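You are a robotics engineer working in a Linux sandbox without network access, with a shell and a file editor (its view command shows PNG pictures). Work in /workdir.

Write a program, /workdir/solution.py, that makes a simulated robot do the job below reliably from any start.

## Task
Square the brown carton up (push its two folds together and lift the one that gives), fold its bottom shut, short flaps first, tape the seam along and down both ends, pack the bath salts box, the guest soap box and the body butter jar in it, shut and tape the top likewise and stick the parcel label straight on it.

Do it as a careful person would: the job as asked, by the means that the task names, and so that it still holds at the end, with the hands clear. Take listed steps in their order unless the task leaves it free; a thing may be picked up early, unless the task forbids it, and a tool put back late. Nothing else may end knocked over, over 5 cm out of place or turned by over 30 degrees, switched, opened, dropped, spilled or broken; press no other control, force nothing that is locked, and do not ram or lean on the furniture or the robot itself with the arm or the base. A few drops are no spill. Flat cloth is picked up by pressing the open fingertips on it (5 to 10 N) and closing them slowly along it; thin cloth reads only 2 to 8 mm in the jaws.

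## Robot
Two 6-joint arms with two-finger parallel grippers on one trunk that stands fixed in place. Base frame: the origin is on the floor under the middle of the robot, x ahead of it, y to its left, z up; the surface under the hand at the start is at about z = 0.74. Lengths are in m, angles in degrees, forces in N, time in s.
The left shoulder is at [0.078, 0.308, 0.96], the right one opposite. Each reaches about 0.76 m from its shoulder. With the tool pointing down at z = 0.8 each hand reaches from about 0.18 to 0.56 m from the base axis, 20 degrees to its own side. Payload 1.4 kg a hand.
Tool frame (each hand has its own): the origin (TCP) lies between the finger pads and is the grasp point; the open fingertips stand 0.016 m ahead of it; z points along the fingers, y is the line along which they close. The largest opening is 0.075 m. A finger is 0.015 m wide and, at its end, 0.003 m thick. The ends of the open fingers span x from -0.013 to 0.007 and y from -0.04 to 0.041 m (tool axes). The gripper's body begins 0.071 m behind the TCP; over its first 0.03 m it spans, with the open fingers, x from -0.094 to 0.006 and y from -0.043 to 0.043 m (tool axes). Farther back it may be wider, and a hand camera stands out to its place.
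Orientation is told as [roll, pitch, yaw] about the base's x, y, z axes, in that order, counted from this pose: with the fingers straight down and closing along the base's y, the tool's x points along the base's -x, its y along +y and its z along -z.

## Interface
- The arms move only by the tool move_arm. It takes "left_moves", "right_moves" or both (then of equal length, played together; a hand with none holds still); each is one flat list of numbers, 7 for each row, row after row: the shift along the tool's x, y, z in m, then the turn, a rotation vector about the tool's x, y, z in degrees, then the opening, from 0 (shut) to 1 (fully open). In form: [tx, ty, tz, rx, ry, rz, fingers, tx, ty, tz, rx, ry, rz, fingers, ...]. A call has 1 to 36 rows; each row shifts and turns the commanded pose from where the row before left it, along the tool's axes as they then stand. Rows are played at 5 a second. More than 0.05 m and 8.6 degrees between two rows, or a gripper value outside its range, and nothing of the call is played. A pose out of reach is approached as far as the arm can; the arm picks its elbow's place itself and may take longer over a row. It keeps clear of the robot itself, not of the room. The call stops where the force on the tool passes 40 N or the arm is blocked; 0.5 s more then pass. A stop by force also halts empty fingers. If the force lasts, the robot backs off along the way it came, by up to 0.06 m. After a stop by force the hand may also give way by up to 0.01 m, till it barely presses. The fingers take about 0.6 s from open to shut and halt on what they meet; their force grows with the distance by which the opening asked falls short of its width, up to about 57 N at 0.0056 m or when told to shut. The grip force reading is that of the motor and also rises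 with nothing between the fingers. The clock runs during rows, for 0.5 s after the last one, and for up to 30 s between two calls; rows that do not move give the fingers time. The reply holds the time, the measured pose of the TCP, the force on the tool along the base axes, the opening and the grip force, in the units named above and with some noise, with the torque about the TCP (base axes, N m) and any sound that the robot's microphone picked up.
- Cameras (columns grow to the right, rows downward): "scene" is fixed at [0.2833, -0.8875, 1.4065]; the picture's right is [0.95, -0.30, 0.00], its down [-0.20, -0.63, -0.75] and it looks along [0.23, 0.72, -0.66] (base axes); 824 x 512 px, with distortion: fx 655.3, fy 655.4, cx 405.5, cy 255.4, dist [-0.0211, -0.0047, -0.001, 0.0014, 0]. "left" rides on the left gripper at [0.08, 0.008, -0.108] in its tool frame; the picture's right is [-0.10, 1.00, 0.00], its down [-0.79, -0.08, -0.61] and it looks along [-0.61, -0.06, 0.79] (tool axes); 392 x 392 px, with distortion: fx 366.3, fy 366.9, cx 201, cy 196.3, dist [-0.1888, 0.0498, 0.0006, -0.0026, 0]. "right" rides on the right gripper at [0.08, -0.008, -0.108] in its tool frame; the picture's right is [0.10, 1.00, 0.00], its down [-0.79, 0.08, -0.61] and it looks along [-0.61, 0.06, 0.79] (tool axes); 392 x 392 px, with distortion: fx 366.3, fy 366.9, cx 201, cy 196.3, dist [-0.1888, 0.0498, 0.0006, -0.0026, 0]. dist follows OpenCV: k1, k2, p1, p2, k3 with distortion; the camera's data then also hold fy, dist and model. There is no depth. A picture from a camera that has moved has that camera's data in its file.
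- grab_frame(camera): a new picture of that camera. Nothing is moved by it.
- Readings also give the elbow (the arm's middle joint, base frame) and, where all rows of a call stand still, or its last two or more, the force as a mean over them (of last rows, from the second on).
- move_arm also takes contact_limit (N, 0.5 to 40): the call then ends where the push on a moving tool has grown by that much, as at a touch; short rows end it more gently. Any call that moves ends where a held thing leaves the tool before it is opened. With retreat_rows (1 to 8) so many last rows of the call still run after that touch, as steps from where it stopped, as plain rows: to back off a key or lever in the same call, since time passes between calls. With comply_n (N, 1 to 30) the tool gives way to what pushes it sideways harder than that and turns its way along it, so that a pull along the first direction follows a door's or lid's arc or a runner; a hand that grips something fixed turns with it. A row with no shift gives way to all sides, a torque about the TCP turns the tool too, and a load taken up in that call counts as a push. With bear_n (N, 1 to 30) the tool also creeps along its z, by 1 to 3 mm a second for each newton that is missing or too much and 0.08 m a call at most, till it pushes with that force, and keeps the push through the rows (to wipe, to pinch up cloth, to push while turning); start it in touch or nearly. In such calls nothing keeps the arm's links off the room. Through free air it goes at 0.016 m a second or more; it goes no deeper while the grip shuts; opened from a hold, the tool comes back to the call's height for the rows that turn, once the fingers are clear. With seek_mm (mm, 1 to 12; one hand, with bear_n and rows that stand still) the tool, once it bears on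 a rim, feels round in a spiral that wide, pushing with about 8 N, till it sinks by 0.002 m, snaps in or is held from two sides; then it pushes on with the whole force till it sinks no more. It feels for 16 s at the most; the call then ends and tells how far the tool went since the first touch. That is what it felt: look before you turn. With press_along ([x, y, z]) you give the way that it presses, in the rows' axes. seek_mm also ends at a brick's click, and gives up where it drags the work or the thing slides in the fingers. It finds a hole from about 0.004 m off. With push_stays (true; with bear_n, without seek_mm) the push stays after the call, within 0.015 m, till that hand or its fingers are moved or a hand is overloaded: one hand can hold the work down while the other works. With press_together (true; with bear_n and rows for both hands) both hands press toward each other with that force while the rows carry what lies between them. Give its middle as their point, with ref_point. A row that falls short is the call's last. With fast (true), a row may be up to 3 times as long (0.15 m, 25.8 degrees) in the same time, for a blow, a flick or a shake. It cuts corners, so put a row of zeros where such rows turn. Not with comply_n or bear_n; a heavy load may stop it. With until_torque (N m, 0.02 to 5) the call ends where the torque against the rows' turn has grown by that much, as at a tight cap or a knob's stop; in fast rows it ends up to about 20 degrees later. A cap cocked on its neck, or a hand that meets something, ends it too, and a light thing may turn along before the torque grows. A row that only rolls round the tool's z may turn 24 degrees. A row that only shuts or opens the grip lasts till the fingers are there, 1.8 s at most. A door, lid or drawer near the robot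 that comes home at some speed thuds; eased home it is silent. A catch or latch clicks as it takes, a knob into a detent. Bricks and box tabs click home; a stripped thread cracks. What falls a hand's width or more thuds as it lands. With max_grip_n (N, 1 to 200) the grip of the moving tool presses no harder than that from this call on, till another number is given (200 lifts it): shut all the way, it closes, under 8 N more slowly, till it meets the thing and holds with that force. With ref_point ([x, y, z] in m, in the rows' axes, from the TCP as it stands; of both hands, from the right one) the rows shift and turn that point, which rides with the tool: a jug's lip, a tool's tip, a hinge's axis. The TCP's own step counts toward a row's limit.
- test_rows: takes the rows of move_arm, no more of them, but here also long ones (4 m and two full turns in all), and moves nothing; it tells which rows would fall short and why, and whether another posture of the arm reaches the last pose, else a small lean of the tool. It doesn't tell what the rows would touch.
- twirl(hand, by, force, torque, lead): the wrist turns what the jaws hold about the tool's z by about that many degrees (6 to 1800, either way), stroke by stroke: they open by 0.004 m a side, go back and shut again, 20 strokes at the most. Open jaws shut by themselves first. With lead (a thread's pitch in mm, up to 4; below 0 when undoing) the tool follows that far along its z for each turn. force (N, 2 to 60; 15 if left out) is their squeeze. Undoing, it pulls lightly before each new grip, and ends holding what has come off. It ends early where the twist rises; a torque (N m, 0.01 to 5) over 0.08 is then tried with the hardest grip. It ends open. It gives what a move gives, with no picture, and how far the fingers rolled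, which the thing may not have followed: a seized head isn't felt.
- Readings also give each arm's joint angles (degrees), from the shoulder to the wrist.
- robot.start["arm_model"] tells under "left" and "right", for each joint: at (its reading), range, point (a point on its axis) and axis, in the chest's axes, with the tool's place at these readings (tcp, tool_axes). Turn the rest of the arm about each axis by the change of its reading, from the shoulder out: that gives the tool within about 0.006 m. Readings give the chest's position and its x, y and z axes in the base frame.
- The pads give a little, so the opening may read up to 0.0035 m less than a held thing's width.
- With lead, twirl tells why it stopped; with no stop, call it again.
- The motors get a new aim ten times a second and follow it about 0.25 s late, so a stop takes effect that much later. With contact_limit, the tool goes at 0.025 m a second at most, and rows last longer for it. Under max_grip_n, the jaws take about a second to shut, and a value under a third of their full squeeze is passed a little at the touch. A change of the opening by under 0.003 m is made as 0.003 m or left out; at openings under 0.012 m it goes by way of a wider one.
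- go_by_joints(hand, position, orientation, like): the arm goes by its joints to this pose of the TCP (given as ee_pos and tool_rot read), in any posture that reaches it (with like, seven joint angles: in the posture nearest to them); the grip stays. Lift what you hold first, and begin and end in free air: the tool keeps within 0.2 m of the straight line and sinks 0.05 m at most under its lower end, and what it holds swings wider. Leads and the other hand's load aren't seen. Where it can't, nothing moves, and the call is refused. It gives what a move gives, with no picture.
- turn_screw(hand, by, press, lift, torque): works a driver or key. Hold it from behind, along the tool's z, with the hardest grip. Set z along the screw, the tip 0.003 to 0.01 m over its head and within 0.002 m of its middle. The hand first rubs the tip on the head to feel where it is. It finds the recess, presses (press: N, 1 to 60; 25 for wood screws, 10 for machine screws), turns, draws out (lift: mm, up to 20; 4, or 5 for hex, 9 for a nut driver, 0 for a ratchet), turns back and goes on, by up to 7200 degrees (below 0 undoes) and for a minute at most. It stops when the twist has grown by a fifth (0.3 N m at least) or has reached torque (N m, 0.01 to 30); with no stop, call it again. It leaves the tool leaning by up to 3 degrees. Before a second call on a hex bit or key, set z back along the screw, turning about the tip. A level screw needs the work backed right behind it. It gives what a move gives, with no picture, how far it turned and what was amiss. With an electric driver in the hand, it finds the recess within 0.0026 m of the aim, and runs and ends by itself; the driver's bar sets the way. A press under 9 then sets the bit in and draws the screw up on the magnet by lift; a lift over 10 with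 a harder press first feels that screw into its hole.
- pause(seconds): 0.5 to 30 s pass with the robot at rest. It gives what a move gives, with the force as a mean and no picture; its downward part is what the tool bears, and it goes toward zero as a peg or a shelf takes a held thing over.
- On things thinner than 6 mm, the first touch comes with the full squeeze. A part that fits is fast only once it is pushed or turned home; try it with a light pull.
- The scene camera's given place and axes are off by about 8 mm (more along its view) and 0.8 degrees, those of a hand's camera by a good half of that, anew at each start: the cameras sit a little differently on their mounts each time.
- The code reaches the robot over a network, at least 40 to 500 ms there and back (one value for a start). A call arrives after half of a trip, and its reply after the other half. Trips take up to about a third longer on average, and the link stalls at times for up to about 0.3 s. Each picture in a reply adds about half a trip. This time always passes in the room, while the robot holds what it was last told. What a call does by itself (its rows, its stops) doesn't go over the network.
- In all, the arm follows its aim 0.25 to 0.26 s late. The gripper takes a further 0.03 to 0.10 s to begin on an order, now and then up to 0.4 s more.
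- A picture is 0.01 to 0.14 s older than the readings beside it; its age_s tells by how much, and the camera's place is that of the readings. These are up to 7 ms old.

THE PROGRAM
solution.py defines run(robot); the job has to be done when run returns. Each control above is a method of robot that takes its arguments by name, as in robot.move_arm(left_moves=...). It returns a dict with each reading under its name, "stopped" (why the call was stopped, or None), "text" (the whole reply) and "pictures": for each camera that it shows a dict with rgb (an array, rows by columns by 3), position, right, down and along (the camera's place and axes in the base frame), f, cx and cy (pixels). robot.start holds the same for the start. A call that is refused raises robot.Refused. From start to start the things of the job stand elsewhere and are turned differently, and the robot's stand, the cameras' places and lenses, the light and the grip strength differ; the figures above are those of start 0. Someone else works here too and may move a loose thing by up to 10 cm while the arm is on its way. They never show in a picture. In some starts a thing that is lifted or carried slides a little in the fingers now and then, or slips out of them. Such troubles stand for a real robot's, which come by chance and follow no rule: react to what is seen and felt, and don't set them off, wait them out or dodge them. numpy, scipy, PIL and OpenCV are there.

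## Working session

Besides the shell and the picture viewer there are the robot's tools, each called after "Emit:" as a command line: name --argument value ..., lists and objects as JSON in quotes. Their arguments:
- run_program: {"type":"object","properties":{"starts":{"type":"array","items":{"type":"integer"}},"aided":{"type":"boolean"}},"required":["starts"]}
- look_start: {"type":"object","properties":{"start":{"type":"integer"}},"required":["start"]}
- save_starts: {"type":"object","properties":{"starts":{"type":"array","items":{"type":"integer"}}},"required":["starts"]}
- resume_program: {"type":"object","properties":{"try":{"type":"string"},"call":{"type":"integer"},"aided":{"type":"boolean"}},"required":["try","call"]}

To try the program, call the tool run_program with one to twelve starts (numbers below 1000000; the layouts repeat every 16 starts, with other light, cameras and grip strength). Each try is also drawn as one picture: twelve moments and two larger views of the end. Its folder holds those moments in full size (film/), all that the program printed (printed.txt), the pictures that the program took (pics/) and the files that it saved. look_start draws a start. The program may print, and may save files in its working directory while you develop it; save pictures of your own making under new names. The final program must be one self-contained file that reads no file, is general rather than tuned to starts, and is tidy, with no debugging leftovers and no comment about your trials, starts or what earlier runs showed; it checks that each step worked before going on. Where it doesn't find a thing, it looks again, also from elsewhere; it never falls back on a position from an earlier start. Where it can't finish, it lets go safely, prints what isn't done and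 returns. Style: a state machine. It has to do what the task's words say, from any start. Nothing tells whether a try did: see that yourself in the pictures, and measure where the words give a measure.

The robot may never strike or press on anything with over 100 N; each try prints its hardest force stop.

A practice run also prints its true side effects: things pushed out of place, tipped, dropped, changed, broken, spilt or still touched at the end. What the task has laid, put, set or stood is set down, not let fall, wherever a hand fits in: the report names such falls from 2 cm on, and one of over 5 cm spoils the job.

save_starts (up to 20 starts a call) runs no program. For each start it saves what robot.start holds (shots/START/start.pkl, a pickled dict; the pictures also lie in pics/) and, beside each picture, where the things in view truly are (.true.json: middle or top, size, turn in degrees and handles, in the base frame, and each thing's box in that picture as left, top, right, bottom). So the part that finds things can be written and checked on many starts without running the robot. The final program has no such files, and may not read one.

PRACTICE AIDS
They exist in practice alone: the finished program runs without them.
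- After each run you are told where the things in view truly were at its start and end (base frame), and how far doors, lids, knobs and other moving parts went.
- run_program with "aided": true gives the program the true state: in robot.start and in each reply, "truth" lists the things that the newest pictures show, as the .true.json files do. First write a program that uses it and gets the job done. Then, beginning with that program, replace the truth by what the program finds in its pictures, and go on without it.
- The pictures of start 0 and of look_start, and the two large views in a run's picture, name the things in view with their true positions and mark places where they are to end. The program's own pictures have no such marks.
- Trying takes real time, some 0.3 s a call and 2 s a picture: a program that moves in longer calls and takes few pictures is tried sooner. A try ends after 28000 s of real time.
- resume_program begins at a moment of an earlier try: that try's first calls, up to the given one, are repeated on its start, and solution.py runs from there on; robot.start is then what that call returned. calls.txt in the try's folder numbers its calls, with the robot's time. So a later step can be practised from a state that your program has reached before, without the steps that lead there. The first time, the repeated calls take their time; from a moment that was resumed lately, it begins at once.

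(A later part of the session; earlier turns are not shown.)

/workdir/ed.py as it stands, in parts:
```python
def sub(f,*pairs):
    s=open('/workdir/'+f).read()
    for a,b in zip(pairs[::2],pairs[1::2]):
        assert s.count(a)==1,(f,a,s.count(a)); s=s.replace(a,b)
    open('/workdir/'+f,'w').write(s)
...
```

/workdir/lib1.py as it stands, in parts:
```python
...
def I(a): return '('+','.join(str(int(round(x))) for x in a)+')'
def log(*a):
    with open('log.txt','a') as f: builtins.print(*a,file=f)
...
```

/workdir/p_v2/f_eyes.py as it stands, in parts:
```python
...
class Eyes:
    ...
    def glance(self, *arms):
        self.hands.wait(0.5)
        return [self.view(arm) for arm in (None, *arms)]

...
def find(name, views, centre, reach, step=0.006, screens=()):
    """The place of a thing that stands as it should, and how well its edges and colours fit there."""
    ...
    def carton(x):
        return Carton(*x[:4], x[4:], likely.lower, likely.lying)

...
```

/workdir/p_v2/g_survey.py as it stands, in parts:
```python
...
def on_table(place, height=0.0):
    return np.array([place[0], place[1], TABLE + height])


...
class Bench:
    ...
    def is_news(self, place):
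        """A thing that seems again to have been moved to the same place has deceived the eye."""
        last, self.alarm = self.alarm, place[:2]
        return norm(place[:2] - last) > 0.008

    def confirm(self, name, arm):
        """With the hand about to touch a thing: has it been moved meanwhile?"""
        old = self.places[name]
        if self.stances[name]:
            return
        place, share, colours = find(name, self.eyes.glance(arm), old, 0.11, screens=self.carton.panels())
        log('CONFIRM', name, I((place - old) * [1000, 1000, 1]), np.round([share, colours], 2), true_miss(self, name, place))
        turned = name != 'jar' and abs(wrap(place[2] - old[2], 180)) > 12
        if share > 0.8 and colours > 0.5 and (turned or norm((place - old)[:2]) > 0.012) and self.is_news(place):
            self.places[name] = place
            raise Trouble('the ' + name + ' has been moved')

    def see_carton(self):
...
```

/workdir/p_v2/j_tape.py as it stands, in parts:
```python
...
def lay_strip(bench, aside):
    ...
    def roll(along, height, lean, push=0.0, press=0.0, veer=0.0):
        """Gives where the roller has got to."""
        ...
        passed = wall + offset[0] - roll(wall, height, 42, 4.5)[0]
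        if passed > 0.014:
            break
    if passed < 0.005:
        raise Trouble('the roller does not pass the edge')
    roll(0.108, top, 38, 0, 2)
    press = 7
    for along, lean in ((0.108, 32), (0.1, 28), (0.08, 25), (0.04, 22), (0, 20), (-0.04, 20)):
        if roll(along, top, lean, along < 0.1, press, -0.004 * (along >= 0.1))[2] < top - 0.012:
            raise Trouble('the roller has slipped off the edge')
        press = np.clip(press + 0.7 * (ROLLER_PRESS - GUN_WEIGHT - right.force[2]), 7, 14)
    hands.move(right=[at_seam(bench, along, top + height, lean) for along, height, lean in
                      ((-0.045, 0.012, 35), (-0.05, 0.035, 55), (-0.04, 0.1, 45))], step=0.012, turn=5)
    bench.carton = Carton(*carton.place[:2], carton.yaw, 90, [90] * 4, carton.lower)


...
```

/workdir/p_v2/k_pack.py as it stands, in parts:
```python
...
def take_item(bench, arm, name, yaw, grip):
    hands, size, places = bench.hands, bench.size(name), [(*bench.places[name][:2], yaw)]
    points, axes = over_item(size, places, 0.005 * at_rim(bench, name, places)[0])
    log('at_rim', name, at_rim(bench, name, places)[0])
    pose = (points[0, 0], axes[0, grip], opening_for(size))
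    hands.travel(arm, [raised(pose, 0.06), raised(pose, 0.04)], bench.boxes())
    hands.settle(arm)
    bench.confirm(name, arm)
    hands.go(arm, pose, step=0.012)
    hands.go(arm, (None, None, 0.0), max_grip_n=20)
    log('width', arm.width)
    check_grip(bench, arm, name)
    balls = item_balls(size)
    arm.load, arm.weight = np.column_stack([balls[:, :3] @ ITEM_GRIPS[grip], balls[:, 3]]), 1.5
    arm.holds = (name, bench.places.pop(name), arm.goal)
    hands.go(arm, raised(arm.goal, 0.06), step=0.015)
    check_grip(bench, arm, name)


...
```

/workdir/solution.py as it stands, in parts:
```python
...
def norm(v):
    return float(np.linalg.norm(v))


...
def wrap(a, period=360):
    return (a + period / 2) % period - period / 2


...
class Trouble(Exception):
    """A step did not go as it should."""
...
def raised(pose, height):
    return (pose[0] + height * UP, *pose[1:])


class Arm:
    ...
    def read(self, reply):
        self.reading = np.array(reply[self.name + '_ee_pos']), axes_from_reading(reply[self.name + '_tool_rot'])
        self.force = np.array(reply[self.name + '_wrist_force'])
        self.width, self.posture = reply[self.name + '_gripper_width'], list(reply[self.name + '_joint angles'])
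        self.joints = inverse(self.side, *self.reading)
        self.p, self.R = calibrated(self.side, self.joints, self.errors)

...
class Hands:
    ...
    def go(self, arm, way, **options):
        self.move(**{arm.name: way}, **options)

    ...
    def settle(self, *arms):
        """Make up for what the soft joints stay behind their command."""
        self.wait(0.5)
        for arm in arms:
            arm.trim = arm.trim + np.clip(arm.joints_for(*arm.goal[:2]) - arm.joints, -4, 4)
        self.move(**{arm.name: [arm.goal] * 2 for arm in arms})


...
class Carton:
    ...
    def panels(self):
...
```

```bash
cd /workdir && cat p/l_label.py; grep -n "^def refine_place" -A22 p/d_vision.py
```

```text
# ---------------------------------------------------------------- the label

BITE, LABEL_ASIDE = 0.016, -0.036
LABEL_BALLS = np.array([(0, 0, 0.06, 0.04), (0, 0.03, 0.08, 0.03), (0, -0.03, 0.08, 0.03)])
LAYING = ((-0.04, 0.11, 20), (-0.04, 0.065, 20), (-0.042, 0.055, 20), (-0.048, 0.04, 22), (-0.053, 0.025, 25),
          (-0.056, 0.012, 28))


def pinching_label(edge, ahead, pitch, side, opening=0.0):
    """The left hand's pose with its fingers above and below the label's edge, the camera to this side."""
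    R = aim(cosd(pitch) * ahead - sind(pitch) * UP, x=side * cross(UP, ahead))
    return edge + BITE * ahead - R @ TIP, R, opening


def hanging_label(edge, yaw, pitch, droop):
    """The label as it hangs from its held edge."""
    slopes = pitch + droop * (1 - np.linspace(1, 0, 7) ** 3)
    line = edge + np.cumsum([0 * UP] + [cosd(a) * heading(yaw) - sind(a) * UP for a in slopes], 0) * LABEL[0] / 7
    aside = LABEL[1] / 2 * heading(yaw + 90)
    return Shape(chain([*(line + aside), *(line - aside)[::-1]]),
                 spots=[('white', line[2:-1] + side * aside) for side in (-0.87, 0.87)])


def label_spot(carton, along=0.0, height=0.0):
    return carton.rim + along * carton.u + LABEL_ASIDE * carton.v + (CARD / 2 + height) * UP


def take_label(bench):
    """Pinch the label's free end, short of the feeder's lip, and peel it off with a grip that serves for laying it."""
    hands, left, carton, place = bench.hands, bench.hands.left, bench.carton, bench.places['label']
    ahead, boxes = heading(place[2]), bench.boxes('label', 'carton')
    edge = on_table(place, LABEL_HEIGHT - TABLE) - LABEL[0] / 2 * ahead

    def at(pitch, side, back, up=0.0, opening=0.0):
        return pinching_label(edge - back * ahead + up * UP, ahead, pitch, side, opening)

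    def ease(way):
        poses = [at(*way, 0.04), at(*way, 0), at(*way, 0.05, 0.1)]
        poses += [pinching_label(label_spot(carton, *step[:2]), carton.u, step[2], way[1]) for step in LAYING]
        margins = [left.margin(p, R, hand_balls(0.7, False), boxes) for p, R, _ in poses]
        return min(0.02, *margins) - 0.0002 * abs(way[0] - 6)

    way = max(((pitch, side) for pitch in range(0, 36, 5) for side in (1, -1)), key=ease)
    log('pitch', way, ease(way))
    hands.travel(left, [at(*way, 0.04, 0.07, 1.0)], bench.boxes())
    hands.settle(left)
    bench.confirm('label', left)
    hands.move([at(*way, 0.04, 0.03, 0.7), at(*way, 0.03, -0.004, 0.7)], step=0.015)
    hands.settle(left)
    hands.move([at(*way, 0.008, -0.004, 0.7), at(*way, 0, 0, 0.7)], step=0.01)
    for spare in (0, 0.006, 0.012):
        hands.settle(left)
        with contextlib.suppress(Stopped):
            hands.move(at(*way, spare), max_grip_n=200)
            log('pinch', spare, left.width)
            if left.width < 0.0012:
                break
        hands.move([at(*way, spare, 0, 0.25)] * 3 + [at(*way, spare + 0.006, 0, 0.25)])
    else:
        raise Trouble("the feeder's lip stays between the fingers")
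    peel = ((0, 0.01), (0.005, 0.025), (0.015, 0.045), (0.03, 0.07), (0.05, 0.1))
    hands.move([at(*way, spare + back, up) for back, up in peel], step=0.008)
    left.load, left.holds = LABEL_BALLS, ('label', way[1])


def dab(bench, alongs, opening=0.0, other=None):
    """The right fingertips press on the label at these places."""
    hands, right, carton = bench.hands, bench.hands.right, bench.carton

    def finger(along, height, force=0.0):
        pose, = right.fit([label_spot(carton, along, height)], aim(-0.35 * carton.u - UP, carton.v), TIP, opening,
                          bench.boxes('carton'), other=other)
        return right.pressing(pose, -force * UP)

    hands.travel(right, [finger(alongs[0] + 0.02, 0.07)], bench.boxes())
    hands.settle(right)
    for along in alongs:
        hands.move(right=[finger(along, 0.015), finger(along, 0), finger(along, 0, 5), finger(along, 0, 5)], step=0.01)
        if other is None:
            hands.move(right=finger(along, 0.015), step=0.01)


def lay_label(bench):
    """Line the hanging label up with the seam and lower it. Its free end is held down as the fingers let go."""
    hands, left, right, carton = bench.hands, bench.hands.left, bench.hands.right, bench.carton
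    shift, yaw, side = np.zeros(3), carton.yaw, left.holds[1]

    def hold(along, height, pitch, opening=0.0):
        return pinching_label(label_spot(carton, along, height) + shift, heading(yaw), pitch, side, opening)

    hands.travel(left, [hold(*LAYING[0])], bench.boxes())
    hands.settle(left)
    edge, pitch = label_spot(carton, *LAYING[0][:2]), LAYING[0][2]
    for _ in range(3):
        views = bench.eyes.look(edge + 0.06 * carton.u, bench.boxes(), (right,), spread=(0.04, 0.05, 0.02),
                                distances=(0.25, 0.4))
        hangs = [(yaw + turn, droop) for turn in range(-18, 19, 3) for droop in (10, 20, 30)]
        found, *quality = locate(lambda x: hanging_label([*x[:2], edge[2]], x[2], pitch, x[3]), views, edge, 0.025,
                                 hangs, (0.01, 0.01, 8, 10), 0.004)
        log('HANG', I((found[:2] - edge[:2]) * 1000), I([found[2] - yaw, found[3]]), np.round(quality, 2), true_label(bench))
        if plain(*quality):
            break
    else:
        left.load, left.holds = left.load[:0], None
        raise Trouble('the label is not in the fingers')
    shift[:2], yaw = edge[:2] - found[:2], 2 * yaw - found[2]
    hands.move([hold(*step) for step in LAYING[:2]], step=0.008)
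    hands.settle(left)
    log('OVER', true_label(bench))
    left.load, left.holds = left.load[:0], None
    hands.move([hold(*step) for step in LAYING[2:]], step=0.008)
    dab(bench, [0.043], other=left.balls())
    hands.move([hold(*LAYING[-1], 0.15)] * 2, step=0.008)
    away = ((0.01, 0), (0.024, 0.002), (0.04, 0.015), (0.08, 0.06))
    hands.move(left.backed(*(-back * carton.u + up * UP for back, up in away)), step=0.008)
    hands.move(right=right.backed(0.02 * UP, 0.07 * UP), step=0.015)


def label_askew(bench):
    """By how much the label lies askew on the carton that was just looked at."""
    carton, edge = bench.carton, label_spot(bench.carton, -LABEL[0] / 2)
    found, *quality = locate(lambda x: hanging_label([*x[:2], edge[2]], x[2], 0, 0), bench.views, edge, 0.05,
                             [[carton.yaw + turn] for turn in range(-30, 31, 3)], (0.01, 0.01, 8), 0.004)
    log('ASKEW', I((found[:2] - edge[:2]) * 1000), round(found[2] - carton.yaw, 1), np.round(quality, 2))
    if not plain(*quality):
        raise NotFound('the label does not show on the carton')
    return found[2] - carton.yaw


def press_label(bench):
    """Dab it down along its middle and along both sides."""
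    dab(bench, np.linspace(0.048, -0.048, 9))
    dab(bench, np.linspace(-0.048, 0.048, 5), 0.7)
    bench.hands.move(right=bench.hands.right.backed(0.07 * UP))


220:def refine_place(make, x, errors, views):
221-    """Refine the place of the shape make(x), with each camera a little free. Also gives the views so aligned."""
222-    def model(z):
223-        shifts = z[len(x):].reshape(-1, 3)
224-        return make(z[:len(x)]), [(view.eye + shift, view.axes) for view, shift in zip(views, shifts)]
225-
226-    z, aligned = np.concatenate([x, np.zeros(3 * len(views))]), [copy.copy(view) for view in views]
227-    errors = np.concatenate([errors, np.repeat([0.004 if view.arm else 0.002 for view in views], 3)])
228-    z, share = refine(model, z, near(z, errors), aligned)
229-    return z[:len(x)], share, aligned
230-
231-
232-def search(make, views, centre, reach, others, step):
233-    """Places (x, y and one of `others`) of the shape make(place) round the centre, with their scores, best first."""
234-    shifts, found = grid(reach, step), []
235-    for other in others:
236-        shape = make(np.array([*centre[:2], *other], float))
237-        scores = sum(view.score(shape, shifts, step) for view in views)
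238-        for _ in range(3):
239-            best = scores.argmax()
240-            found.append((scores[best], np.array([*(centre[:2] + shifts[best, :2]), *other], float)))
241-            scores[np.linalg.norm(shifts - shifts[best], axis=1) < 3.5 * step] = -np.inf
242-    return sorted(found, key=lambda pair: -pair[0])
```

```bash
cd /workdir && cat > /tmp/e.py <<'E'
from ed import *
sub('p/g_survey.py','''        """With the hand about to touch a thing: has it been moved meanwhile?"""
        old = self.places[name]
        if self.stances[name]:
            return
        place, share, colours = find(name, self.eyes.glance(arm), old, 0.11, screens=self.carton.panels())
''','''        """With the hand about to touch a thing: has it been moved meanwhile? Gives by how much the hand is off."""
        old, fallen, views = self.places[name], self.stances[name], self.eyes.glance(arm)
        finder = find_fallen if fallen else find
        place, *_, share, colours = finder(name, views, old, 0.11, screens=self.carton.panels())
''','''        turned = name != 'jar' and abs(wrap(place[2] - old[2], 180)) > 12
        if share > 0.8 and colours > 0.5 and (turned or norm((place - old)[:2]) > 0.012) and self.is_news(place):
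            self.places[name] = place
            raise Trouble('the ' + name + ' has been moved')
''','''        miss, turned = on_table(place) - on_table(old), name != 'jar' and abs(wrap(place[2] - old[2], 180)) > 12
        if share > 0.8 and colours > 0.5 and (turned or norm(miss) > 0.012) and not fallen and self.is_news(place):
            self.places[name] = place
            raise Trouble('the ' + name + ' has been moved')
        return miss * (share > 0.7 and 0.006 < norm(miss) < 0.03)
''','''        return norm(place[:2] - last) > 0.008''','''        return norm(place[:2] - last) > 0.012''')
sub('p/k_pack.py','''    bench.confirm(name, arm)
    hands.go(arm, pose, step=0.012)
''','''    if (miss := bench.confirm(name, arm)).any():
        log('MISS', name, I(miss * 1000))
        pose = (pose[0] + miss, *pose[1:])
        hands.go(arm, raised(pose, 0.04), step=0.012)
        hands.settle(arm)
    hands.go(arm, pose, step=0.012)
''')
sub('p/j_tape.py','''        if roll(along, top, lean, along < 0.1, press, -0.004 * (along >= 0.1))[2] < top - 0.012:
            raise Trouble('the roller has slipped off the edge')
''','''        reached, _, height = roll(along, top, lean, along < 0.1, press, -0.004 * (along >= 0.1))
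        if height < top - 0.012:
            raise Trouble('the roller has slipped off the edge')
        if reached > along + 0.028:
            raise Trouble('the roller is stuck')
''')
E
PYTHONPATH=. python3 /tmp/e.py && grep -n "def find_fallen" p/f_eyes.py && ./mk.sh "TROUBLES=7" && python3 -c "import ast;ast.parse(open('solution.py').read())"
```

```text
174:def find_fallen(name, views, centre, reach, screens=()):
```

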